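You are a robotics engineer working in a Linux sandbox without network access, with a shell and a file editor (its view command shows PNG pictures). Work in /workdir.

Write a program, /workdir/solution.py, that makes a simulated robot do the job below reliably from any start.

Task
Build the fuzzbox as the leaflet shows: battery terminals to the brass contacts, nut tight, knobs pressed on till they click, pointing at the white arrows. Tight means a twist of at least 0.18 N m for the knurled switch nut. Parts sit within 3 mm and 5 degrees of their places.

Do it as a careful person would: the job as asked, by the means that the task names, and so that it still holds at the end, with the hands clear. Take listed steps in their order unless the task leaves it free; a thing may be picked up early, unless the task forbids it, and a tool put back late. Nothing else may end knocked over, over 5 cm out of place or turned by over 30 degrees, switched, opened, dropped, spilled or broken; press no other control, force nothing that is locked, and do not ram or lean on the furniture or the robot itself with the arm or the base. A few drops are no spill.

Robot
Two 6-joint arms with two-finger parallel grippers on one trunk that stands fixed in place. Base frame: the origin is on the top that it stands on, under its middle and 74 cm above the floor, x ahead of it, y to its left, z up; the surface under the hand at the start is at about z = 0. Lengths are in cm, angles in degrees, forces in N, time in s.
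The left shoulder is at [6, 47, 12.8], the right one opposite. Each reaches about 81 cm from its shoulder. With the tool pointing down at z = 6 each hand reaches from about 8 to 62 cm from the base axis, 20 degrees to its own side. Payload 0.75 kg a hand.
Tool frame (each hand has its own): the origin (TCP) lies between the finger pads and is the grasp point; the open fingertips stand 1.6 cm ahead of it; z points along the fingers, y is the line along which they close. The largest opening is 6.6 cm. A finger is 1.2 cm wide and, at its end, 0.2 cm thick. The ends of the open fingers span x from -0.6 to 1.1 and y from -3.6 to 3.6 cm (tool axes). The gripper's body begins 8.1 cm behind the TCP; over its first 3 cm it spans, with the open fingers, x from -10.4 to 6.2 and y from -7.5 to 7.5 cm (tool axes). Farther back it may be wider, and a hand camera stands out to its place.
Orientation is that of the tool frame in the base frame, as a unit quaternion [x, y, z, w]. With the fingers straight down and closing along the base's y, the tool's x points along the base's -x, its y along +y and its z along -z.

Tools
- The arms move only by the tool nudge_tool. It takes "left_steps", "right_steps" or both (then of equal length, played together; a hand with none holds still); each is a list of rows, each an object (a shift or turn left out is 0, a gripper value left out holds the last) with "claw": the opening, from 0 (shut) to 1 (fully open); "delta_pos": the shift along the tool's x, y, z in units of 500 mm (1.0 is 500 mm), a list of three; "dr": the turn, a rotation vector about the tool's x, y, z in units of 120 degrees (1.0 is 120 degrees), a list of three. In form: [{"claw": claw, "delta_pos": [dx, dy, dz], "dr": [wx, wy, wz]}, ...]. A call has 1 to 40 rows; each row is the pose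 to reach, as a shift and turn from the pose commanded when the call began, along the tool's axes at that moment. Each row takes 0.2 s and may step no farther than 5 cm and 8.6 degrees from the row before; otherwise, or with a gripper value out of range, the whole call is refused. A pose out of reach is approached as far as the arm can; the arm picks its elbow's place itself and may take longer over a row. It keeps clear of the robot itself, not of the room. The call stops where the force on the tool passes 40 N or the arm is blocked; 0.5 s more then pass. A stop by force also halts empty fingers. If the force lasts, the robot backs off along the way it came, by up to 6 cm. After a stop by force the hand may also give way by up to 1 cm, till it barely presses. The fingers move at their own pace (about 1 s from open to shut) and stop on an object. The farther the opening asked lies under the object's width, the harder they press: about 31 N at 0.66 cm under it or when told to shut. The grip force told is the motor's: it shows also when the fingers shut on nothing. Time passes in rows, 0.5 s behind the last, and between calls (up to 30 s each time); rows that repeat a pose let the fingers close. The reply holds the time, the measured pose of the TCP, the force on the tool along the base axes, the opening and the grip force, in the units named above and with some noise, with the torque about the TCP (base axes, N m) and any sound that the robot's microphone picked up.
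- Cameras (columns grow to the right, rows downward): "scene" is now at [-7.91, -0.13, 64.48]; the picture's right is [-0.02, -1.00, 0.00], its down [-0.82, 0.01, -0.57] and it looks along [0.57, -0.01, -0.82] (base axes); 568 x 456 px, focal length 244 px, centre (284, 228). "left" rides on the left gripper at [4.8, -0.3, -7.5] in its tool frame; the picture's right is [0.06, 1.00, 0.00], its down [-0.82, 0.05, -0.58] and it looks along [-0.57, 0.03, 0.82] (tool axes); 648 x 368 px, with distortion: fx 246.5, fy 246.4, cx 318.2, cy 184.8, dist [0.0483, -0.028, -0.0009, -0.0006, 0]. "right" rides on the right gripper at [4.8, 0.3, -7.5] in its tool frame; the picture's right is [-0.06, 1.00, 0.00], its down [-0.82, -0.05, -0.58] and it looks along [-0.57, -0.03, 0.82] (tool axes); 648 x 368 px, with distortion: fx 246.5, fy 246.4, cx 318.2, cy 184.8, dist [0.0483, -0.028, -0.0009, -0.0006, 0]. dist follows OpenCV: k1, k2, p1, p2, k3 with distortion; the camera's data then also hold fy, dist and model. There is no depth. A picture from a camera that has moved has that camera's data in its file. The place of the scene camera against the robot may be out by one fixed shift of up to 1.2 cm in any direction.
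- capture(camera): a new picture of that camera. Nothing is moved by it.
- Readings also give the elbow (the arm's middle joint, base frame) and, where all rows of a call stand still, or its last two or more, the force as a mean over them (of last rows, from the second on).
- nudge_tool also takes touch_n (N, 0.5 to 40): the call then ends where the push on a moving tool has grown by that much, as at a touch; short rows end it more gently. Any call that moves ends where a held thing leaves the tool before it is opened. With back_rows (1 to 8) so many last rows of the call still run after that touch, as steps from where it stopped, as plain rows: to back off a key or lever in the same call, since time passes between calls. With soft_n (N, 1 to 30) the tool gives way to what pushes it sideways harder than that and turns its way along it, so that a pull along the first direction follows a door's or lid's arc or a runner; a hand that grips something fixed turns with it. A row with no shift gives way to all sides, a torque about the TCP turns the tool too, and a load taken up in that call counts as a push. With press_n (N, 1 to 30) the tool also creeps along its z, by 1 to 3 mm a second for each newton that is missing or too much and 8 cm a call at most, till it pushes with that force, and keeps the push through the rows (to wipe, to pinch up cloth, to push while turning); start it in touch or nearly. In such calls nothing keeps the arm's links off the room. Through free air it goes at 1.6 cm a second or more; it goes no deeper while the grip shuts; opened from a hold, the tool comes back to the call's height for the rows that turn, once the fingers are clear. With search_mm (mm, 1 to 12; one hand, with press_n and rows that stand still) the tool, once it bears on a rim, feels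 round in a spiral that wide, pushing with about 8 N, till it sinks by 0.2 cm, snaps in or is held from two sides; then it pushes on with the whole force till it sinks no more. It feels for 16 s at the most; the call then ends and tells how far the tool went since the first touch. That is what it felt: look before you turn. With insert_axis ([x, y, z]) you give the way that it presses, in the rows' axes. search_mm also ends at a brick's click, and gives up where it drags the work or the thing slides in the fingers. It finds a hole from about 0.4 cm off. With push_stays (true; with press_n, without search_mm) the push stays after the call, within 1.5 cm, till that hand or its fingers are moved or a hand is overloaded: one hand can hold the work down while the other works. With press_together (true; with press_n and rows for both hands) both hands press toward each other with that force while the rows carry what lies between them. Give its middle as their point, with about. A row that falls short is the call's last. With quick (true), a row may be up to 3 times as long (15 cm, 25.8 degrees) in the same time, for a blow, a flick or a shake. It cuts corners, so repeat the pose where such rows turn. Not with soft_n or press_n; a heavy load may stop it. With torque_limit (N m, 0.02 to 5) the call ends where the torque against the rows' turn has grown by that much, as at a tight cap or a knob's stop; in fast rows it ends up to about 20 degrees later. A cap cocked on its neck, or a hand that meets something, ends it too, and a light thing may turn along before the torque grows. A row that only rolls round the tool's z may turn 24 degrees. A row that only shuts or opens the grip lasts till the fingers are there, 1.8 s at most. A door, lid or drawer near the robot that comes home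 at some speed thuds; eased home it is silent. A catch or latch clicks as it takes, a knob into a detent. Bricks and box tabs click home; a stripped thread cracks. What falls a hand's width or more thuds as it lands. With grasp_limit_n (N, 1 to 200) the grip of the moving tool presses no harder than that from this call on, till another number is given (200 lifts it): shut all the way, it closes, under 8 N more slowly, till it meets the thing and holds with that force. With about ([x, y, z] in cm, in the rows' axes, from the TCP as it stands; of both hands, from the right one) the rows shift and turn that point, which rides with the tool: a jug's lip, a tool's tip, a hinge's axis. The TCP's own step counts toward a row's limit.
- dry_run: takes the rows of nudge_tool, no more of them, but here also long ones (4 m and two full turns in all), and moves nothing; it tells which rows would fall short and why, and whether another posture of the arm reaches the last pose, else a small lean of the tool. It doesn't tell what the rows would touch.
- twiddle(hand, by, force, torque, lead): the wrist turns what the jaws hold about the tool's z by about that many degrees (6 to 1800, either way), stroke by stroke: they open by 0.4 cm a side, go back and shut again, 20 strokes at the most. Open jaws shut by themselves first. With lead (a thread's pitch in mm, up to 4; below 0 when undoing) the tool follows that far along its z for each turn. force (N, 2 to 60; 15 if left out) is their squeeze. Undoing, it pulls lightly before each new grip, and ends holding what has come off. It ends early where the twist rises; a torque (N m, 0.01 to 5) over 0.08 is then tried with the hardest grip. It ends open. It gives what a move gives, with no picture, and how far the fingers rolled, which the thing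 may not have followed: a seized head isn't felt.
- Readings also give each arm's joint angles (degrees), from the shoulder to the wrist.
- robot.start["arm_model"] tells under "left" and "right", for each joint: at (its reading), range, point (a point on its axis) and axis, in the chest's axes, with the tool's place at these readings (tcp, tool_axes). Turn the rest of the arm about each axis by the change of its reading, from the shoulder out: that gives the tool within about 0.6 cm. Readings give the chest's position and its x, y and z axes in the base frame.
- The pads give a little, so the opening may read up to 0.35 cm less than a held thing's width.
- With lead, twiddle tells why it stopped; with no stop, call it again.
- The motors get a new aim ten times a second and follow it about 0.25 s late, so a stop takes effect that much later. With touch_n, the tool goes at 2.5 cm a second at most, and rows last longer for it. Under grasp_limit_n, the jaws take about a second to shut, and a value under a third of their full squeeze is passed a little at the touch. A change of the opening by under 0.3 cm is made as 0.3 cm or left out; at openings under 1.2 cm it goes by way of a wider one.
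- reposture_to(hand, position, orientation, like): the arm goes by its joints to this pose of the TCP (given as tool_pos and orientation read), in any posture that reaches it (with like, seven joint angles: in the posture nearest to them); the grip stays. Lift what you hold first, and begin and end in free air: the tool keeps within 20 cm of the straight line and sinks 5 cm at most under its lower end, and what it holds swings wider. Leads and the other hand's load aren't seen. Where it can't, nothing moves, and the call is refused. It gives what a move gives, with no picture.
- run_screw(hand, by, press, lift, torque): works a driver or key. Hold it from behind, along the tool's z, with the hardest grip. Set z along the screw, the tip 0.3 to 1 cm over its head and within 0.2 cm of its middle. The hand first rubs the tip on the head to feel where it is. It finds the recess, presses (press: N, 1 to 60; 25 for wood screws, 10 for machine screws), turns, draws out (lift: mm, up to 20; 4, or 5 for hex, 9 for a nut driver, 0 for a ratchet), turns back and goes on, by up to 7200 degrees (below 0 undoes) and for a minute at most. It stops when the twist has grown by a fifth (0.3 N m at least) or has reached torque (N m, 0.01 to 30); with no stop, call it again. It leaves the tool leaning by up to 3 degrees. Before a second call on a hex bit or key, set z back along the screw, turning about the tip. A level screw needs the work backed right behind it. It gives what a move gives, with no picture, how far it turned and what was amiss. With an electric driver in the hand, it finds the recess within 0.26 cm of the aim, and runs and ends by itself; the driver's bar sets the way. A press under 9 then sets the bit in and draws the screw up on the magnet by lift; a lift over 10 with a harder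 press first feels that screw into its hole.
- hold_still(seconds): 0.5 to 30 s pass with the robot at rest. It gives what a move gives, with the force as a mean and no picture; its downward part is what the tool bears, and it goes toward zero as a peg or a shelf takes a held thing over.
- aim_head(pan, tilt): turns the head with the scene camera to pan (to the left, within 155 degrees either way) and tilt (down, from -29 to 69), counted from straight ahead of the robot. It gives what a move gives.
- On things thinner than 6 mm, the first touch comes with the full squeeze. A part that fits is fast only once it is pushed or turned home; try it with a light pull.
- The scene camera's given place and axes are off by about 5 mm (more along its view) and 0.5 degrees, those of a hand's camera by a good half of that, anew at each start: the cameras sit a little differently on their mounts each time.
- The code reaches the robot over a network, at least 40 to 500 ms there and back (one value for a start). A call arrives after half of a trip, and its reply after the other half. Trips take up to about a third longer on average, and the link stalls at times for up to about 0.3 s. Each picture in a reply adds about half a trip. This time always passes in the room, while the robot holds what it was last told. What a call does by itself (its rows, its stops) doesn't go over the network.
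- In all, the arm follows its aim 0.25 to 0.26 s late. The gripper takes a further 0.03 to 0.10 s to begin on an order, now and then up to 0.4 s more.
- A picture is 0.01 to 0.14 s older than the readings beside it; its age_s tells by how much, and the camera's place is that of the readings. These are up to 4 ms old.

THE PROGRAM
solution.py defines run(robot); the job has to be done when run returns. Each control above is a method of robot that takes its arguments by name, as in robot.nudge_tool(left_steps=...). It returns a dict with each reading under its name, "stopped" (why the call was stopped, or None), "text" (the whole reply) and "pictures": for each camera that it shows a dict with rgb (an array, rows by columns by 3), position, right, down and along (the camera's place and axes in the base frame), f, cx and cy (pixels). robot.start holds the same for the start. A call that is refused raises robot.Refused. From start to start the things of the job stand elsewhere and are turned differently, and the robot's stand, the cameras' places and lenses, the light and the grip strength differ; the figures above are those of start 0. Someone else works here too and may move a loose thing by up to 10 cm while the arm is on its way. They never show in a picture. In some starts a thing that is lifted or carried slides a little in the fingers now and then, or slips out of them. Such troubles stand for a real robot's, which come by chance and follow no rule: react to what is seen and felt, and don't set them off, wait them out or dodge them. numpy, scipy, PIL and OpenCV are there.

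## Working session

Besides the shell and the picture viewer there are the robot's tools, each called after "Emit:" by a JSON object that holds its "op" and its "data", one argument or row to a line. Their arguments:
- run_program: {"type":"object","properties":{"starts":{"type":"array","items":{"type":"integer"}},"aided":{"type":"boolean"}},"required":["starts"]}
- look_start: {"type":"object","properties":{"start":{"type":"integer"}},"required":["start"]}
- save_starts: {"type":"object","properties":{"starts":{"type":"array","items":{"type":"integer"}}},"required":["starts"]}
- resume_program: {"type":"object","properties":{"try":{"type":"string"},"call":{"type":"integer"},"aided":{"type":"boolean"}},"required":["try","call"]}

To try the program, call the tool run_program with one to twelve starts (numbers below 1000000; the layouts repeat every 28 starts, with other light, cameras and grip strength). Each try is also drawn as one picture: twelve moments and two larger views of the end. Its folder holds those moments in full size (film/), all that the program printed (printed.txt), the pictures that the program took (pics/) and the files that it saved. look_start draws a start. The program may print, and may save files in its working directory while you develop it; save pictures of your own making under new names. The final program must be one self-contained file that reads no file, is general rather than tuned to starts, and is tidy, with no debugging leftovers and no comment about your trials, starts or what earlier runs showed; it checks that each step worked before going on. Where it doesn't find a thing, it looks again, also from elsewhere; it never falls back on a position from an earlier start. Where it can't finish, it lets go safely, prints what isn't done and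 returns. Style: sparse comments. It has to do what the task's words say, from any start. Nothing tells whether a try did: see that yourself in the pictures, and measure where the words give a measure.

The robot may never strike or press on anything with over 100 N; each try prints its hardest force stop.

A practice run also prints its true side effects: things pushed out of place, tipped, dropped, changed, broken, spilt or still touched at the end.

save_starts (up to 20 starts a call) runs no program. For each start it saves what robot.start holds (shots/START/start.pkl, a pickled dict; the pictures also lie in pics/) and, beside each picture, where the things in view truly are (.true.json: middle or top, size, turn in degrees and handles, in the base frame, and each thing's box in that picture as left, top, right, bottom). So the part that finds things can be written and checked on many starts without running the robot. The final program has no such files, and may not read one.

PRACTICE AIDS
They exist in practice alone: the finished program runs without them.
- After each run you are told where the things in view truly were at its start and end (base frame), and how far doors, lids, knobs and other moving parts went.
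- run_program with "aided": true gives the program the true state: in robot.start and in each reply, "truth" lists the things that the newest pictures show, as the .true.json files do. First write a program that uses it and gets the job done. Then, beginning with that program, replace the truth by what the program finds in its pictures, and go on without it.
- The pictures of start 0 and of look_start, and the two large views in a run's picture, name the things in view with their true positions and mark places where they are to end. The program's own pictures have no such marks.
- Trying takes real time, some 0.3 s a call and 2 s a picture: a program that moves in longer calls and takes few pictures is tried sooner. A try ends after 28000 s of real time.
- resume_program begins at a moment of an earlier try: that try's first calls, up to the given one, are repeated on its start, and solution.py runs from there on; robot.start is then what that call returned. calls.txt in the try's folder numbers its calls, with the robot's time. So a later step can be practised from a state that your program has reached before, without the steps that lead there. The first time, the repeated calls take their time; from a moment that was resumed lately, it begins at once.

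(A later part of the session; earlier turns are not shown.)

```bash
cd /workdir && cat src/6_job.py
```

```text
# ---------------------------------------------------------------- the workplace

MAT_Z = 1.1
DECK = PLATE_TOP + COVER_HEIGHT
BODY = np.array([(x, y, -8.1) for x in np.linspace(-10.4, 6.2, 9) for y in np.linspace(-7.5, 7.5, 8)] + [(6.5, 0, -6)])


def gripper_points(opening):
    sections = np.array([finger_section(side, opening, z) for z in (1.7, 1, .2, -.6, -1.5, -2.5) for side in (1, -1)])
    roots = [(x, side * (opening / 2 + y), z) for side in (1, -1) for x in (-2.5, 2) for y, z in ((3, -3), (5, -5))]
    return np.vstack([*sections, *(sections[:, ::2] + sections[:, 1::2]) / 2, roots, BODY])


def kit(belief):
    """The base and what goes on it, in the leaflet's order."""
    new, all_round = partial(Part, belief), range(0, 360, 8)
    return [new("base", base_model(), (16, 5.8, PIN_TOP), flat()),
            new("battery", battery_model(), (4.8, 2.6, 1.75), flat(BATTERY_X, 0, PLATE_TOP), 1.7, .6,
                [Hold(2.6, (.15, 0, .85))],
                [Hold(2.6, (.15, 0, .87), leans=all_round), Hold(4.8, (0, 0, .87), yaw=90, leans=all_round),
                 *[Hold(1.75, (.15, .5 * side, .87), roll=-90 * side) for side in (1, -1)]]),
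            new("circuit board", board_model(), (11, 4.4, 2.9), flat(BOARD_X, 0, POST_TOP), 1, .3,
                [Hold(4.4, (0, 0, -.25)), Hold(1.6, (SHAFTS[1] - BOARD_X, 0, .95))],
                [Hold(.16, (0, 1.7 * side, .08), roll=-90 * side) for side in (1, -1)]),
            new("cover", cover_model(), (16, 5.8, COVER_HEIGHT), flat(0, 0, PLATE_TOP), 2.1, .25,
                [Hold(5.8, (0, 0, 2.1))],
                [hold for side in (1, -1) for hold in (Hold(COVER_HEIGHT, (0, 2.1 * side, 1.7), roll=-90 * side),
                                                       Hold(.2, (0, 2.8 * side, 1.7), roll=180))]),
            new("nut", nut_model(), (2.8, 2.8, 1.2), flat(SWITCH, 0, DECK + THREAD), 1.35, .5,
                [Hold(2.8, (0, 0, .7))], [Hold(2.8, (0, 0, .6), yaw=90, leans=all_round)]),
            *[new("knob", knob_model(), (2, 2, 1.7), flat(x, 0, DECK + .1), 1.22, .95,
                  [Hold(2, (0, 0, 1))], [Hold(2, (0, 0, .85), yaw=90, leans=all_round)]) for x in SHAFTS]]


def pointer_turn(view, T):
    """How far a knob's white line is turned from where the pose T has it."""
    turns = np.arange(-180, 180, 3)
    line = np.c_[np.zeros(8), np.linspace(.3, .75, 8), np.full(8, 1.7)]
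    uv = np.array([view.project(apply(T @ flat(yaw=turn), line)) for turn in turns])
    return turns[(sample(view.image, uv).min(2) * view.shows(uv)).mean(1).argmax()]


def pointer_slant(view, T):
    """The same, finely, for a pose that is nearly right; None if the line isn't plainly seen."""
    along, across, turn = np.linspace(.15, .8, 14), np.linspace(-.34, .34, 35), 0
    for _ in range(3):
        uv = view.project(apply(T, np.stack(np.broadcast_arrays(across, along[:, None], 1.72), -1)))
        grey = sample(view.image, uv).min(2)
        white = np.maximum(grey - .35 * grey.max(1, keepdims=True) - .65 * np.percentile(grey, 20), 0)
        middles = white @ across / np.maximum(white.sum(1), 1e-6)
        slope, aside = np.polyfit(along, middles, 1)
        T, turn = T @ flat(aside, yaw=-np.arctan(slope) / RAD), turn - np.arctan(slope) / RAD
    plain = np.std(middles - slope * along) < .015 and white.max(1).min() > 30 and abs(turn) < 15
    return turn if plain else None


class Bench:
    """The arms and the parts: where they are, and how the hands get about among them."""

    def __init__(self, robot):
        self.robot, self.belief = robot, Belief()
        self.arms = self.left, self.right = Arm(robot, "left", self.belief), Arm(robot, "right", self.belief)
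        self.left.twin, self.right.twin = self.right, self.left
        self.base, self.battery, self.board, self.cover, self.nut, *self.knobs = self.parts = kit(self.belief)
        self.plan, self.far_edge, self.scene_shift, self.busy, self.turned = None, np.inf, np.zeros(2), None, 0.

    # ---- seeing

    def known(self, but=None):
        return [part for part in self.parts if part.local is not None and part is not but]

    def held_by(self, arm):
        return next((part for part in self.parts if part.parent is arm), None)

    def fit(self, view, part, turns=None):
        camera = view.arm.camera()
        view.T = camera.T
        others = [(other.model, other.T) for other in self.known(but=part)]
        return Fit(view, part.model, part.T, self.belief.covariance(camera.inverse() @ part.frame()), others, turns)

    def track(self, view, part, least=20, share=.55):
        """Measures a part about where it is thought to be; tells whether it was there."""
        fit = self.fit(view, part, [0] if part.round else None)
        there = fit.count >= least * (.6 if fit.share > .9 else 1) and fit.share >= share and fit.surprise < 7
        if there:
            seen = inv(view.T) @ (self.pointing(view, fit.T) if part in self.knobs else fit.T)
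            self.belief.update(view.arm.camera().inverse() @ part.frame(), gap(part.T, fit.T), fit.info)
            view.T = view.arm.camera().T
            if part in self.knobs:
                part.turn(wrap(heading(view.T @ seen) - heading(part.T)))
        return there

    def pointing(self, view, T):
        """A knob's pose, turned to its white line; on a shaft, its top is parallel to the cover."""
        top = inv(self.base.T) @ T @ flat(z=1.7)
        if norm(top[:3, 3] - np.array([(x, 0, DECK + 2) for x in SHAFTS])).min() < 1:
            T = self.base.T @ flat(*top[:3, 3], heading(top)) @ flat(z=-1.7)
        return T @ flat(yaw=pointer_slant(view, T) or 0)

    def outermost(self):
        return next((part for part in (self.cover, self.board) if part.mounted), self.base)

    def track_pedal(self, view, least=30):
        parts = [self.base, self.board] if self.outermost() is self.board else [self.outermost()]
        return any([self.track(view, part, 50 if part is self.cover else least, .65) for part in parts])

    def locate_pedal(self, view):
        """Like track_pedal, allowing for it having been pushed."""
        for doubt in (.03, .3, 1):
            self.may_have_shifted(doubt)
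            if self.track_pedal(view, 50):
                return True
        return False

    def may_have_shifted(self, doubt=.12):
        self.base.loosen(spread(doubt, doubt, 0, 0, 0, 7 * doubt))

    def see_fingers(self, view):
        arm = view.arm
        hand = self.belief.frame(arm.mount, arm.mount_error).inverse()
        view.T, view.free[:] = arm.camera().T, True
        fit = Fit(view, fingers_model(arm.opening), arm.T, self.belief.covariance(hand), turns=[0])
        if fit.count > 20 and fit.share > .7:
            self.belief.update(hand, gap(arm.T, fit.T), fit.info)
        view.T = arm.camera().T
        view.hide_fingers(arm.T, arm.opening)

    def ground(self, points):
        return MAT_Z * self.plan.mat[tuple(self.plan.cells(points[..., :2]).T)]

    def rest_height(self, part):
        return MAT_Z + (1 if part is self.board else 0)

    def lay(self, part, xy, yaw, doubt=1., turn=5.):
        """Takes a part to be lying loose at about this place."""
        slant = 6 if part is self.cover else .4
        part.put(flat(*xy, self.rest_height(part), yaw), spread(doubt, doubt, .05 * slant + .04, slant, slant, turn))

    def spots(self, plan, part):
        """Where a plan may show a loose part; only a fallen one of its own colour is looked for on other things."""
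        def claimed(xy):
            return any(other.distance([(*xy, other.T[2, 3] + .5)])[0] < .3 for other in self.known(but=part)
                       if other.size[0] >= part.size[0] and not isinstance(other.parent, Arm))
        if part.upset and not part.round:
            return plan.spots(part.name, self.far_edge, 1.8)
        return [(xy, yaw) for xy, yaw in plan.spots(part.name, self.far_edge) if not claimed(xy)]

    def overview(self, level=1.1):
        for arm in self.arms:
            self.park(arm)
        view = View(self.robot.capture(camera="scene")["pictures"]["scene"])
        view.T[:2, 3] += self.scene_shift
        return Plan(view, MAT_Z + level)

    def spot_pedal(self):
        """Finds the pedal roughly, from above."""
        top = self.outermost()
        plan = self.overview(top.seat[2, 3] + (2.6 if top is self.cover else 1.1))
        spots = plan.spots(top.name, plan.far_edge())
        if not spots:
            raise Trouble("the pedal's base is not in sight")
        (xy, yaw), was = spots[0], -90 if self.base.local is None else heading(self.base.T)
        there = flat(*xy, MAT_Z + .32, was + wrap(2 * (yaw - was)) / 2) @ flat(-top.seat[0, 3])
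        self.base.put(there, spread(1, 1, .12, .1, .1, 3))

    def survey(self):
        """Finds the loose parts roughly, from above."""
        self.plan = self.overview()
        self.far_edge = self.plan.far_edge()
        loose = [part for part in self.parts[1:] if part.parent is None]
        for part in loose:
            part.local = None
        for part in sorted(loose, key=lambda part: -part.size[0]):
            spots = self.spots(self.plan, part)
            if part in self.knobs:
                spots = sorted(spots[:sum(knob.local is None for knob in self.knobs)], key=lambda spot: -spot[0][1])
            for xy, yaw in spots[:1]:
                self.lay(part, xy, yaw)

    def search(self, part):
        """Looks all round the pedal, with the hands' cameras, for a part that doesn't show from above."""
        for y, (x, yaw) in product((0, 17, -17, 32), ((10, 0), (-4, 100), (-9, 0))):
            point = self.base.T[:3, 3] + (x, y, 0)
            arm = self.nearer_arm(point)
            view = self.look_at(arm, point, 18, arm.outward(point) + yaw * (1 if arm is self.left else -1))
            for spot in self.spots(Plan(view, MAT_Z + 1.1), part)[:1]:
                return self.lay(part, *spot)
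        raise Trouble(f"the {part.name} is not in sight")

    def guesses(self, part, xy, yaw):
        """The places, headings and turns about them to try for a part that shows as a patch."""
        if part.long:
            return [(apply(flat(*xy, yaw=yaw), (x, 0, 0))[:2], yaw + turn, None) for x in (0, -3, 3) for turn in (0, 180)]
        if part.round:
            return [(xy, yaw, [0])]
        return [(xy, yaw + turn, range(-40, 50, 10)) for turn in (0, 90, 180, 270)]

    def recognise(self, view, part):
        """Finds a loose part anywhere near where it was, whichever way it is turned."""
        was, fits = (part.T[:2, 3], heading(part.T)), []
        spots = self.spots(Plan(view, self.rest_height(part) + part.size[2] * .6), part)
        for spot in sorted(spots, key=lambda spot: norm(spot[0] - was[0]))[:2] + [was]:
            for xy, yaw, turns in self.guesses(part, *spot):
                self.lay(part, xy, yaw, 1 if part.long else .6, 8 if part.long else 90)
                fits.append(self.fit(view, part, turns))
            best = max(fits, key=lambda fit: fit.merit)
            if best.share > .75 and best.count > 25:
                break
        self.lay(part, best.T[:2, 3], heading(best.T), .5, 4)
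        if part in self.knobs:
            self.lay(part, best.T[:2, 3], heading(best.T) + pointer_turn(view, best.T), .5, 6)
        return self.track(view, part, 25)

    def examine(self, part):
        """Finds a part that may have fallen, any way up, from its outlines, edges and colours in several views."""
        rough = flat(*part.T[:2, 3], MAT_Z + 1.1, heading(part.T))
        middle, arm = rough[:3, 3], self.nearer_arm(rough[:3, 3])
        distance, along = 6 + .7 * part.size[0], arm.outward(middle) + wrap(2 * (heading(rough) - arm.outward(middle))) / 2
        views = [self.look_at(arm, middle, distance, along + turn, distance / 4 - 2.8, 22) for turn in (-100, 100, 0)]
        others = [(other.model, other.T) for other in self.known(but=part)]
        guesses = poses_from_outlines([Plan(view, middle[2]) for view in views], part, rough, self.ground(middle))
        if not guesses:
            return False
        _, T, merit = max((fit_views(views, part.model, *guess, others) for guess in guesses), key=lambda fit: fit[0])
        if part.round:
            T = T @ flat(yaw=-np.arctan2(T[2, 0], T[2, 1]) / RAD)
        part.put(T, spread(.1, .1, .1, 1.5, 1, 1))
        sunk = (self.ground(part.vertices()) - part.vertices()[:, 2]).max()
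        if merit < 15 or sunk > 1.3:
            return False
        part.local = raised(T, max(sunk, 0))
        return True

    # ---- moving

    def clearance(self, hand, opening, but=None, loose_only=False, floor=0.):
        points = apply(hand, gripper_points(opening))
        if points[:, 2].min() < floor + .1:
            return -1
        others = [other for other in self.known(but) if not isinstance(other.parent, Arm)]
        room = [other.room(points) for other in others
                if not (loose_only and self.base in (other, other.parent) and other not in self.knobs)]
        return min(room + [(self.far_edge + .5 * points[:, 2] - points[:, 0]).min()])

    def ceiling(self, start, end, radius, but=None):
        """The top of the tallest thing within radius of a level line."""
        line = np.linspace(start[:3, 3], end[:3, 3], 30)
        tops = [MAT_Z]
        for other in self.known(but):
            line[:, 2] = other.T[2, 3] + .5
            if not isinstance(other.parent, Arm) and other.distance(line).min() < radius:
                tops.append(other.corners()[:, 2].max())
            if other is self.base and norm(line - apply(other.T, (SWITCH, 0, .5))).min() < radius + 1.5:
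                tops.append(other.T[2, 3] + BUTTON_TOP)
        return max(tops)

    def safe_levels(self, arm, start, goal):
        """The two poses, each raised till the hand and its load clear the things between them."""
        held = self.held_by(arm)
        points = gripper_points(arm.opening)
        if held:
            points = np.vstack([points, apply(inv(arm.T), held.corners())])
        turned = [points @ T[:3, :3].T for T in (start, goal)]
        radius = max(norm(p[p[:, 2] < p[:, 2].min() + 2.5, :2]).max() for p in turned)
        level = self.ceiling(start, goal, max(5., radius + 1.5)) + 1.2
        for T in (start, goal):
            for _ in range(2):
                lift = level - apply(T, points)[:, 2].min()
                T = arm.leaned(raised(T, lift)) if lift > .1 else T
            yield T

    def travel(self, arm, goal, **options):
        """Up as far as the things on the way call for, across, and down to the goal."""
        self.take_turn(arm)
        ends = arm.T, goal
        arm.move(*[T for T, end in zip(self.safe_levels(arm, *ends), ends) if T[2, 3] > end[2, 3] + .3], goal, **options)

    def park(self, arm):
        side, empty = 1 if arm is self.left else -1, self.held_by(arm) is None
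        home = hand_down((27, 35 * side, 20 if empty else 12), -30 * side)
        if norm(arm.T[:3, 3] - home[:3, 3]) > 4:
            self.busy = arm
            self.travel(arm, home, pace=1.3 if empty else 1)
        if self.busy is arm:
            self.busy = None

    def take_turn(self, arm):
        if self.busy not in (None, arm):
            self.park(self.busy)
        self.busy = arm

    def nearer_arm(self, point):
        return min(self.arms, key=lambda arm: norm(point[:2] - arm.pivots[0, :2]))

    def look_at(self, arm, point, distance, yaw, back=-1., lean=0):
        out = arm.outward(point)
        for turn, pitch in [(yaw, lean), (yaw, 12), (yaw, -12), (out, 0), (out, 15), (out, 30), (out + 180, -15)]:
            hand = hand_down(point, turn, pitch) @ pose((back, 0, -distance))
            if arm.reaches(hand) and self.clearance(hand, FULLY_OPEN) > 1:
                self.take_turn(arm)
                self.travel(arm, hand)
                if arm.opening < FULLY_OPEN - .3:
                    arm.grip(FULLY_OPEN)
                return arm.look()
        raise Trouble(f"the {arm.side} hand can't get to look at {np.round(point)}")

    def calibrate(self):
        """Lets each hand see the base from several sides, then looks for the parts."""
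        self.robot.aim_head(pan=3, tilt=57)
        self.spot_pedal()
        rough = self.base.T[:2, 3]
        for arm, side in ((self.right, 1), (self.left, -1)):
            seen = 0
            for yaw, pitch, distance in ((30, 20, 14), (-50, -15, 9), (0, 5, 9), (85, 20, 9)):
                hand = hand_down(self.base.T[:3, 3] + (0, -side, 1), side * yaw, pitch) @ pose((-1, 0, -distance))
                if arm.reaches(hand):
                    self.take_turn(arm)
                    arm.move(hand)
                    view = arm.look()
                    self.see_fingers(view)
                    seen += self.track(view, self.base, 60)
            if seen < 2:
                raise Trouble(f"the {arm.side} hand doesn't see the base")
        self.scene_shift += self.base.T[:2, 3] - rough
        self.survey()

    def find_pedal(self, arm):
        """Finds the pedal anew, with the help of an empty hand."""
        self.spot_pedal()
        middle = apply(self.base.T, (0, 0, DECK))
        if not any(self.locate_pedal(self.look_at(arm, middle, 11, yaw)) for yaw in (0, arm.outward(middle))):
            raise Trouble("the pedal is not in sight")
```

```bash
cd /workdir && cat src/7_steps.py
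```

```text
# ---------------------------------------------------------------- the job

NUT_GAP, STROKE, TIGHT = 4, 300, .3


class Job(Bench):

    # ---- picking

    def hand_for(self, part, height, grasp=None):
        """Where the hand is when its part is this high above its seat."""
        return raised(self.base.T @ part.seat, height) @ (inv(part.relative) if grasp is None else grasp)

    def at_seat(self, part):
        return norm(self.offset(part)[:3]) < .8

    def room_to_take(self, part, hold, hand):
        floor = min(MAT_Z, part.corners()[:, 2].min())
        return min(self.clearance(T, hold.opening, part, self.at_seat(part), floor) for T in (hand, backed(hand, 2)))

    def plan_grasp(self, part):
        """The arm, hold and grasp that serve both for taking the part and for putting it on its seat."""
        options, nearer = [], self.nearer_arm(part.T[:3, 3])
        hold = part.holds[-1 if part.upset else 0]
        for yaw, lean, arm in product(range(0, 360, 15) if part.round else (0, 180), hold.leans, self.arms):
            grasp = hold.grasp(yaw, lean)
            here, there = part.T @ grasp, self.hand_for(part, 0, grasp)
            if part is self.nut:
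                there = self.hand_for(part, 0, flat(yaw=-arm.wrist_roll(there)) @ grasp)
            rolls = [arm.wrist_roll(here), arm.wrist_roll(there)]
            options.append((abs(lean) / 10 + (norm(rolls) / 170) ** 2 + (arm is not nearer), arm, grasp, here, there))
        least, best = np.inf, None
        for cost, arm, grasp, here, there in sorted(options, key=lambda option: option[0]):
            if cost >= least or tilt(part.T) > 45:
                break
            room = min(self.room_to_take(part, hold, here), self.clearance(there, hold.opening, part, True))
            cost += 6 * max(0, 1 - room) ** 2
            top = raised(there, BUTTON_TOP + 1 - part.seat[2, 3])
            if room > .1 and cost < least and all(arm.reaches(T) for T in (top, raised(here, 4), there, here)):
                least, best = cost, (arm, hold, grasp)
        return best

    def turn_options(self, part):
        """Holds and grasps for a part as it lies, each with a roll to leave it in; the nearest to upright first."""
        options, lying = [], np.arctan2(part.T[2, 1], part.T[2, 2]) / RAD
        rolls = [(side * roll, roll) for roll in (0, 15, 30, 45, 90, 104) for side in (1, -1) if roll < 50 or tilt(part.T) > 150]
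        for hold in [*part.holds, *part.spare_holds]:
            for grasp in (hold.grasp(yaw, lean) for yaw in (0, 180) for lean in hold.leans):
                here = part.T @ grasp
                room = self.room_to_take(part, hold, here) if tilt(here) > 125 else -1
                for roll, cost in rolls + [(lying, 300)] if room > .1 else []:
                    goal = grounded(part, pose(R=rot([roll, 0, 0])) @ flat(z=-part.size[2] / 2), MAT_Z)
                    height = min(apply(T, BODY)[:, 2].min() - MAT_Z for T in (here, goal @ grasp))
                    cost += 30 * max(0, 1 - room) + 15 * max(0, 2.5 - height) - (tilt(here) + tilt(goal @ grasp)) / 20
                    if height > .7 and apply(goal @ grasp, gripper_points(hold.wide))[:, 2].min() > MAT_Z + .1:
                        options.append((cost, hold, grasp, goal))
        return [option[1:] for option in sorted(options, key=lambda option: option[0])]

    def plan_turn(self, part):
        """The arm, hold, grasp and goal that leave a part on a free place, and as near upright as can be."""
        places = [(T, 4 * max(0, 4.5 - room) + norm(T[:2, 3] - part.T[:2, 3]) / 8) for T, room in self.plan.free_places(part) if room > 1]
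        for hold, grasp, goal in self.turn_options(part):
            here = part.T @ grasp
            for arm in sorted(self.arms, key=lambda arm: norm(here[:3, 3] - arm.pivots[0])):
                if arm.reaches(here) and arm.reaches(raised(here, 6)):
                    costs = [cost + norm(gap(here, T @ goal @ grasp)[3:]) / 40 for T, cost in places]
                    for i in np.argsort(costs)[:60]:
                        there = places[i][0] @ goal @ grasp
                        if (all(self.clearance(T, hold.wide, part) > 1 and arm.reaches(T) for T in (there, backed(there, 6)))
                                and arm.reaches(raised(there, 7))):
                            return arm, hold, grasp, places[i][0] @ goal

    def find(self, part):
        fresh = part.local is None or part.upset
        if fresh:
            self.survey()
        if part.local is None:
            if part.round and self.find_on_seat(part):
                return
            self.search(part)
        if part.upset and not part.round:
            found = self.examine(part)
        else:
            top = apply(part.T, (0, 0, part.size[2]))
            arm = self.nearer_arm(top)
            yaw = arm.outward(top) / 2
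            if part.long:
                yaw += wrap(2 * (heading(part.T) - yaw)) / 2
            found = self.recognise(self.look_at(arm, top, 9 if part.long else 7, yaw, part.size[0] / 2 - 2.5), part)
            found = found or part.upset and self.examine(part)
        if not found:
            part.lose()
            part.upset ^= fresh
            raise Trouble(f"the {part.name} is not where it was")

    def find_on_seat(self, part):
        part.put(part.seat, spread(.3, .3, .6, 5, 5, 5), self.base)
        top = apply(part.T, (0, 0, part.size[2]))
        for yaw in (0, 60, -60):
            view = self.look_at(self.nearer_arm(top), top, 8, yaw)
            if self.locate_pedal(view) and self.track(view, part, 25, .7):
                return True
        part.lose()

    def take(self, part, arm, hold, grasp):
        """Closes a hand on a part where it lies."""
        self.travel(arm, backed(part.T @ grasp, min(3.5, part.size[2] - hold.point[2] + 1.8)), opening=hold.opening)
        self.expect(arm.look(), part, .5)
        arm.reach(backed(part.T @ grasp, 1.1), across=.2, along=.4, tries=2)
        arm.reach(part.T @ grasp)
        self.expect(arm.look(), part, .4)
        held = inv(arm.T) @ part.T
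        if part.parent is None:
            part.origin = part.T
        arm.grip(0)
        if not hold.least < arm.opening < hold.width + .5:
            arm.grip(hold.opening)
            raise Trouble(f"the {part.name} is not in the hand")
        held[1, 3] -= apply(held, hold.point)[1]
        part.put(held, np.zeros((6, 6)), arm)
        part.hold, arm.clicked = hold, False
        self.may_have_slid(part)

    def expect(self, view, part, share):
        if self.track(view, part, share=share):
            return
        part.loosen(spread(.4, .4, .2, 2, 2, 3))
        if not self.track(view, part, 30, .7):
            part.lose()
            raise Trouble(f"the {part.name} is not where it was")

    def pick(self, part, arm, hold, grasp):
        lift = 2 + (part.entry if norm(self.offset(part)[:3]) < 3 else 0)
        self.take(part, arm, hold, grasp)
        arm.move(raised(arm.T, lift))
        self.check_hold(part)

    def fetch(self, part):
        """Picks a part up fit for its seat; one that lies badly is first set straight, or its neighbour moved."""
        for _ in range(5):
            if part.parent is None:
                self.find(part)
            plan = self.plan_grasp(part)
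            if plan:
                return self.pick(part, *plan)
            if not self.set_straight(part):
                self.move_neighbour(part)
        raise Trouble(f"the {part.name} doesn't come to lie upright")

    def set_straight(self, part):
        plan = self.plan_turn(part)
        if plan:
            self.pick(part, *plan[:3])
            part.origin = plan[3]
            self.put_down(part)
        return bool(plan)

    def move_neighbour(self, part):
        loose = [other for other in self.known(but=part)[1:] if other.parent is None]
        for other in sorted(loose, key=lambda other: other.distance(part.vertices()).min())[:1]:
            self.find(other)
            if self.set_straight(other):
                return
        raise Trouble(f"no way to take the {part.name}")

    def put_down(self, part):
        arm = part.parent
        there = part.origin @ inv(part.relative)
        if self.at_seat(part) or norm(gap(arm.T, there) / [1, 1, 9, 10, 10, 10]) > 1:
            self.travel(arm, raised(there, 2.5))
        arm.move(raised(there, .6), sinking=True)
        arm.move(there, touching=True)
        under = np.sign(arm.T[2, 1]) * (abs(arm.T[2, 1]) > .5)
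        borne = under and tilt(part.T) < 60
        arm.grip(part.hold.wide if under else part.hold.opening)
        part.lose()
        part.upset = True
        if borne:  # it rests on the lower finger, which has to be tipped for it to slide off
            tip = pose((0, -under * arm.opening / 2, 1.7))
            tipped = arm.T @ tip @ pose(R=rot([25 * under, 0, 0])) @ inv(tip)
            arm.move(tipped, pose(-3 * unit(arm.T[:3, 2] * [1, 1, 0])) @ tipped)
        arm.move(backed(arm.T, 6))

    def may_have_slid(self, part, far=1):
        A = adjoint(inv(pose(PAD)) @ part.relative)
        part.loosen(A @ spread(.12 * far, .04, .12 * far, .7, 2.5 * far, 3 if part.round else .7) @ A.T)

    def check_hold(self, part):
        """Sees how a part sits in the hand; gives the view."""
        arm = part.parent
        if arm.opening < part.hold.least:
            raise Trouble(f"the {part.name} has slipped out")
        view = arm.look()
        for far in (1, 4):
            self.may_have_slid(part, far)
            if self.track(view, part, 16, .36) and apply(part.relative, part.hold.point)[2] < PAD[2] + .65:
                return view
        raise Trouble(f"the {part.name} sits badly in the hand")

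    # ---- placing

    def offset(self, part):
        return gap(self.base.T @ part.seat, part.T)

    def lookout(self, part):
        """A pose above the seat from which the hand sees the pedal past its load."""
        arm, low = part.parent, self.hand_for(part, part.entry)
        above = next(self.safe_levels(arm, low, low))
        if not part.long:
            return above
        shifts = [pose(self.base.T[:3, :3] @ (x, y, 0)) @ above for x in (-2, 2, 0) for y in (7, -7)]
        return min(shifts, key=lambda T: norm(T[:3, 3] - arm.pivots[0]) + 100 * (T[0, 3] < 18 or not arm.reaches(T)))

    def bring(self, part):
        arm = part.parent
        self.travel(arm, self.lookout(part))
        if not self.locate_pedal(self.check_hold(part)):
            self.find_pedal(arm.twin)
            self.travel(arm, self.lookout(part))
            if not self.locate_pedal(self.check_hold(part)):
                raise Trouble("the pedal is not in sight")
        low = self.hand_for(part, part.entry)
        arm.move(next(self.safe_levels(arm, low, low)))

    def sink(self, part, floor):
        """Takes a held part down in short steps, till it bears on something."""
        arm, height = part.parent, self.offset(part)[2]
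        while height > floor:
            height = max(floor, height - .5)
            arm.move(self.hand_for(part, height), touching=True, pushes=(0, 0))
            if arm.force[2] > 8 or self.offset(part)[2] > height + .4:
                return

    def lower(self, part):
        """Sets a held part on its seat, rubbing it to and fro where it catches; tells whether it got there."""
        arm, floor = part.parent, .55 if part in self.knobs else -.6
        arm.reach(self.hand_for(part, part.entry + .45), across=.08, along=.25)
        self.sink(part, floor)
        for side, y in (-1, 0), (1, .18), (-1, -.18), (1, .36), (-1, -.36):
            height = self.offset(part)[2]
            if height < part.slack - .1:
                break
            hand = self.hand_for(part, height - .1)
            sweep = [pose(self.base.T[:3, :3] @ (side * x, y, 0)) @ hand for x in (0, .15, .3, .15, 0, -.15, -.3, -.15, 0)]
            arm.move(*sweep, touching=True)
            if self.offset(part)[2] < height - .15:
                self.sink(part, floor)
        if part in self.knobs and arm.clicked:
            return True
        self.may_have_shifted()
        self.track_pedal(self.check_hold(part))
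        miss = self.offset(part)
        return miss[2] < part.slack and norm(miss[3:5]) < (6 if part.round else 3.5)

    def insert(self, part):
        arm = part.parent
        arm.move(self.hand_for(part, part.entry + 1), sinking=True)
        for _ in range(3):
            view = self.check_hold(part)
            if not self.track_pedal(view) and self.cover.mounted and not self.locate_pedal(view):
                raise Trouble("the pedal is not in sight")
            if self.lower(part):
                return
            arm.move(raised(arm.T, part.entry + .9 - self.offset(part)[2]))
        raise Trouble(f"the {part.name} doesn't go in")

    def let_go(self, part):
        """Leaves a part on the pedal and takes the hand up."""
        arm, local = part.parent, inv(self.base.T) @ part.T
        arm.grip(part.hold.opening)
        part.put(local, spread(.1, .1, .15, 2, 2, 2), self.base)
        part.mounted |= part in self.knobs and arm.clicked
        arm.move(raised(arm.T, 3.5))
        self.may_have_shifted(.05)
        return arm.look()

    def confirm(self, view, part):
        """Checks that a part sits in its place, and takes it as a piece of the pedal from then on."""
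        self.track_pedal(view)
        if not self.track(view, part):
            part.lose()
            part.upset = True
            raise Trouble(f"the {part.name} is not on the pedal")
        miss = self.offset(part)
        if norm(miss[:2]) > .4 or miss[2] > (.6 if part.round else part.slack + .15) or norm(miss[3:5]) > (8 if part.round else 4):
            raise Trouble(f"the {part.name} sits askew")
        if part.long:
            self.may_have_shifted()
            part.put(part.seat, spread(.03, .03, .03, .15, .1, .2), self.base)
        part.mounted = part not in self.knobs
        self.track_pedal(view)

    def present(self, part):
        """Brings a part, from wherever it is, down onto its seat."""
        self.fetch(part)
        if part is self.nut:
            part.seat = part.seat @ flat(yaw=-part.parent.wrist_roll(self.hand_for(part, 0)))
        self.bring(part)
        self.insert(part)

    def mount(self, part):
        self.present(part)
        self.confirm(self.let_go(part), part)

    def press_with_tips(self, arm, part):
        """Pushes a part onto its seat with shut fingertips, ever harder, up to about 30 N or till it clicks."""
        tips = pose(apply(self.base.T @ part.seat, (0, 0, part.size[2])), arm.T[:3, :3]) @ pose((-.37, 0, -1.7))
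        arm.move(raised(tips, 1.7), opening=0)
        arm.reach(raised(tips, .9))
        arm.clicked = False
        for push in (1.4, 2, 2.6, 3.1):
            if not arm.pulse(tips, push) or arm.clicked:
                break
        missed = arm.T[2, 3] < tips[2, 3] - .5
        arm.move(raised(tips, 3.5), opening=part.hold.opening)
        if missed:
            raise Trouble(f"the fingertips miss the {part.name}")
        return arm.look()

    def press_battery(self):
        """The battery sits tight between its contacts and the tray's end, and has to be pushed down."""
        top = apply(self.battery.T, (0, 0, self.battery.size[2]))
        arm = self.busy or self.nearer_arm(top)
        if not self.locate_pedal(self.look_at(arm, top, 6, heading(arm.T) - 180)):
            self.find_pedal(arm)
        view = self.press_with_tips(arm, self.battery)
        self.battery.put(self.battery.seat, spread(.1, .1, .3, 2, 2, 2), self.base)
        if not (self.locate_pedal(view) and self.track(view, self.battery)) or self.offset(self.battery)[2] > .3:
            raise Trouble("the battery is not down in its tray")

    # ---- the nut

    def steady(self, arm):
        """Sets shut fingertips on the far end of the cover, so that the pedal can't spin."""
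        if not self.locate_pedal(self.look_at(arm, apply(self.base.T, (-3, 0, DECK)), 8, heading(self.base.T))):
            self.find_pedal(arm)
        tips = self.base.T @ hand_down((-7, -1.3, DECK), -8, 55) @ pose((-.87, 0, -1.7))
        arm.move(raised(tips, 3), opening=0)
        arm.reach(raised(tips, .8))
        self.hold_down(arm, tips)
        if abs(arm.T[2, 3] - tips[2, 3]) > .5:
            raise Trouble("the hand misses the cover")
        self.busy = None

    def hold_down(self, arm, tips):
        arm.move(raised(tips, -.2), touching=True, pushes=(0, .5, 1, 1.5))

    def switch(self):
        return apply(self.base.T, (SWITCH, 0, DECK))

    def round_nut(self, arm, roll, height, inset=0.):
        """The hand's pose round the switch, with the fingertips this high above the cover."""
        return hand_down(self.switch() + (0, 0, height + 1.7), arm.outward(self.switch()) + roll) @ pose((-inset, 0, 0))

    def regrip_nut(self, arm, inset):
        """Winds the wrist back and grips the nut, this far from the wrist's axis toward the middle of the pads."""
        arm.grip(NUT_GAP)
        arm.roll(arm.wrist_roll(arm.T) - STROKE / 2)
        if arm.adrift:
            arm.resync()
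        if not self.locate_pedal(arm.look()):
            raise Trouble("the pedal is not in sight")
        height = .45 + .7 * max(0, THREAD - PITCH * self.turned / 360)
        arm.reach(self.round_nut(arm, STROKE / 2, height, inset), across=.13, along=.2)
        arm.grip(0)
        self.check_nut(arm)

    def check_nut(self, arm):
        if abs(arm.opening - 2.6) > .22:
            raise Trouble("the nut is not between the fingers")

    def run_down(self, arm):
        """Turns the nut stroke by stroke, till it meets resistance."""
        for _ in range(15):
            self.regrip_nut(arm, .1)
            far_to_go = self.turned + 2 * STROKE < 360 * THREAD / PITCH
            if self.turned < 3 * STROKE:
                arm.move(raised(arm.T, -.15), touching=True)
            stopped = arm.roll(STROKE, 20 if far_to_go else 10, torque_limit=.14)
            self.check_nut(arm)
            self.turned += STROKE / 2 - arm.wrist_roll(arm.T)
            if stopped:
                return
        raise Trouble("the nut doesn't take the thread")

    def snug_up(self, arm):
        """Turns the nut by a few degrees at a time; tells whether it got tight."""
        self.regrip_nut(arm, .25)
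        twists = [0]
        while min(twists[-2:]) < TIGHT and arm.wrist_roll(arm.T) > STROKE / 2 - 70:
            arm.roll(8 if twists[-1] < .12 else 4 if twists[-1] < TIGHT else 2)
            self.check_nut(arm)
            twists.append(arm.twist)
        return min(twists[-2:]) >= TIGHT

    def tighten(self):
        arm = self.nearer_arm(self.switch())
        self.steady(arm.twin)
        self.travel(arm, self.round_nut(arm, 0, 2.6), opening=NUT_GAP)
        self.may_have_shifted()
        if not self.locate_pedal(arm.look()):
            raise Trouble("the pedal is not in sight")
        arm.reach(self.round_nut(arm, 0, 1))
        for _ in range(4):
            self.run_down(arm)
            self.hold_down(arm.twin, arm.twin.T)
            if self.snug_up(arm):
                break
        else:
            raise Trouble("the nut doesn't get tight")
        self.empty(arm)
        self.empty(arm.twin)
        self.park(arm.twin)
        self.nut.put(flat(SWITCH, 0, DECK), spread(.03, .03, .3, .3, .3, 1), self.base)
        view = self.look_at(arm, self.switch(), 8, 0)
        if self.locate_pedal(view) and self.track(view, self.nut) and self.nut.relative[2, 3] > DECK + .65:
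            raise Trouble("the nut binds before it is down")

    # ---- the knobs

    def press_in_grip(self, knob):
        """Pushes a knob down its shaft ever harder, keeping it pointed at its arrow, till it clicks or slides in the grip."""
        arm, push = knob.parent, 0
        start, shaft, height, held = arm.T, pose(knob.T[:3, 3]), self.offset(knob)[2], knob.relative[2, 3]
        for _ in range(14):
            if arm.clicked or push > 3 or knob.relative[2, 3] < held - .2:
                return
            askew = self.offset(knob)[5]
            turn = wrap(heading(arm.T) - heading(start)) - askew * (abs(askew) > .6)
            hand = shaft @ flat(yaw=turn) @ inv(shaft) @ start
            if abs(askew) < 1.3:
                push += .6
                arm.pulse(raised(hand, -height), push)
            else:
                arm.move(raised(hand, -height * (push > 0)), touching=True)
            if not arm.clicked:
                self.track_pedal(self.check_hold(knob))

    def regrip_knob(self, knob):
        plan = self.plan_grasp(knob)
        if not plan:
            raise Trouble("no way to take the knob")
        self.take(knob, *plan)

    def press_on(self, knob):
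        if knob.mounted:
            return
        if knob.parent is self.base and self.at_seat(knob):
            self.regrip_knob(knob)
        else:
            self.present(knob)
        arm = knob.parent
        self.press_in_grip(knob)
        view = self.let_go(knob)
        if not arm.clicked:
            self.confirm(view, knob)
            view = self.press_with_tips(arm, knob)
        knob.mounted = True
        self.track_pedal(view)
        self.track(view, knob)

    def sees_pointer(self, view, knob):
        knob.loosen(spread(.05, .05, .05, .5, .5, 4))
        return self.track(view, knob, 16, .36) and pointer_slant(view, knob.T) is not None

    def turn_knob(self, knob):
        """Turns a knob on its shaft, in small steps, till its line meets the arrow."""
        self.regrip_knob(knob)
        arm, way = knob.parent, np.sign(self.offset(knob)[5])
        for _ in range(12):
            view = arm.look()
            if not (self.sees_pointer(view, knob) and self.locate_pedal(view)) or way * self.offset(knob)[5] < .6:
                break
            arm.roll(way * np.clip(abs(self.offset(knob)[5]), 1.5, 6))
        self.let_go(knob)

    def point_knobs(self):
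        """Looks where the knobs point, and turns those that miss their arrows."""
        unchecked = set(self.knobs)
        for look, yaw in enumerate((0, 25, -25) * 3):
            middle = apply(self.base.T, (SHAFTS[1], 0, DECK + 1.8))
            view = self.look_at(self.busy or self.nearer_arm(middle), middle, 4, heading(self.base.T) + 90 + yaw)
            seen = [knob for knob in self.knobs if knob in unchecked and self.locate_pedal(view) and self.sees_pointer(view, knob)]
            for knob in seen:
                if abs(self.offset(knob)[5]) < 2 + look / 6:
                    unchecked.remove(knob)
                else:
                    self.turn_knob(knob)
            if not unchecked:
                return
        raise Trouble("a knob doesn't point at its arrow")

    # ---- the whole

    def empty(self, arm):
        part = self.held_by(arm)
        if part:
            arm.read(self.robot.hold_still(seconds=1))
        if part and arm.opening < part.hold.least:
            part.lose()
            part.upset = True
        elif part and self.at_seat(part):
            self.let_go(part)
        elif part:
            self.put_down(part)
        elif self.clearance(arm.T, arm.opening) < .5:
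            if arm.opening > .5:
                arm.grip(min(FULLY_OPEN, arm.opening + 1.4))
            arm.move(backed(arm.T, 3))

    def clear_hands(self):
        """Empties the hands and takes them away."""
        for step, arm in product((self.empty, self.park), self.arms):
            for _ in range(3):
                with suppress(Trouble, self.robot.Refused):
                    step(arm)
                    break

    def attempt(self, step, *parts):
        for tries_left in range(7, -1, -1):
            try:
                return step(*parts)
            except (Trouble, self.robot.Refused, np.linalg.LinAlgError):
                if not tries_left:
                    raise
                self.clear_hands()

    def steps(self):
        return [("finding the pedal's base", self.calibrate),
                ("setting the battery in", self.mount, self.battery),
                ("pressing the battery down", self.press_battery),
                ("fitting the circuit board", self.mount, self.board),
                ("fitting the cover", self.mount, self.cover),
                ("setting the nut on", self.mount, self.nut),
                ("tightening the nut", self.tighten),
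                *[(f"pressing knob {i} on", self.press_on, knob) for i, knob in enumerate(self.knobs, 1)],
                ("pointing the knobs at the arrows", self.point_knobs)]


def run(robot):
    job = Job(robot)
    steps = job.steps()
    try:
        while steps:
            job.attempt(*steps[0][1:])
            steps.pop(0)
    except Exception as error:
        print(f"Stopped: {error}. Not done: {', '.join(step[0] for step in steps)}.")
    job.clear_hands()
```

```bash
cd /workdir && ls; ls tries 2>/dev/null | tail -5; cat dev/d.py | head -80; cat dev/multi.py; cat dev/build.py; ls dev
```

```text
dev
pics
runs
shots
solution.py
src
src_old_ctx3
start0
tmp
import sys,pickle,glob,json,os; sys.path.insert(0,'/workdir/dev')
from sol import *
from mont import mont
np.set_printoptions(precision=2,suppress=True,linewidth=200)
def unpack(r):
    r=dict(r); r['pictures']={k:{**p,'rgb':cv2.imdecode(p['rgb'],1)} for k,p in r.get('pictures',{}).items()}; return r
def rundir(n):
    n=str(n).split(':'); return sorted(glob.glob(f'/workdir/runs/{int(n[0]):03d}_start'+(n[1] if len(n)>1 else '*')))[0]
def load(n): return pickle.load(open(rundir(n)+'/log.pkl','rb'))
def shot(s):
    return pickle.load(open(f'/workdir/shots/{s}/start.pkl','rb')), json.load(open(glob.glob(f'/workdir/shots/{s}/pics/*scene*.true.json')[0]))['things']
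def bgr(v): return np.ascontiguousarray(v.image[...,::-1].astype(np.uint8))
"""multi.py [-s S] [-k x0 y0 x1 y1] [-c C] [-p] run:start/n ..."""
import sys; sys.path.insert(0,'/workdir/dev')
from d import *
import argparse
a=argparse.ArgumentParser(); a.add_argument('n',nargs='+'); a.add_argument('-c',type=int,default=3); a.add_argument('-s',type=float,default=1.); a.add_argument('-k',type=int,nargs=4); a.add_argument('-p',action='store_true'); a=a.parse_args()
ims=[]; Ls={}
for w in a.n:
    r,n=w.split('/'); n=int(n); L=Ls.setdefault(r,None) or load(r); Ls[r]=L
    e=[e for e in L if e.get('n',0)>=n and e['name']=='capture'][0]; n=e['n']; w=f'{r}/{n}'; im=list(unpack(e['reply'])['pictures'].values())[0]['rgb'][...,::-1]
    im=cv2.resize(np.ascontiguousarray(im),None,fx=a.s,fy=a.s,interpolation=cv2.INTER_CUBIC)
    for f in L:
        if f.get('n')==n and f.get('kind')=='fit' and not a.p:
            for p,h in zip(f['uv'],f['found']): cv2.circle(im,tuple(np.round(((p+.5)*a.s-.5)*16).astype(int)),12,(0,255,0) if h else (0,0,255),-1,cv2.LINE_AA,4)
    if a.k: im=im[int(a.k[1]*a.s):int(a.k[3]*a.s),int(a.k[0]*a.s):int(a.k[2]*a.s)].copy()
    cv2.putText(im,w,(5,18),0,.6,(0,255,255),2); ims.append(im)
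mont(ims,a.c)
import glob,sys
src=''.join(open(f).read() for f in sorted(glob.glob('/workdir/src/[0-9]*.py')))
open('/workdir/dev/sol.py','w').write(src)
tail=sys.argv[1:]; extra=''
if tail:
    resume=None
    if ':' in tail[-1]:
        n,st,name=tail.pop().split(':'); resume=glob.glob(f'/workdir/runs/{int(n):03d}_start{st}/cp_{name}.pkl')[0]
    extra=f'\nRESUME={resume!r}\n'+''.join('\n\n'+open(f'/workdir/dev/{t}.py').read() for t in ['rec','hooks','cp']+tail)
open('/workdir/solution.py','w').write(src.rstrip()+'\n'+extra)
compile(src+extra,'solution.py','exec')
ba.py
build.py
cp.py
d.py
dbg.py
drop.py
ed.py
f28.py
full.py
hooks.py
lib0.py
mont.py
multi.py
quiet.py
rec.py
refit.py
show.py
sol.py
sum.sh
vis.py
x1.py
x10.py
x11.py
x12.py
x13.py
x2.py
x3.py
x4.py
x5.py
x6.py
x7.py
x8.py
x9.py
```

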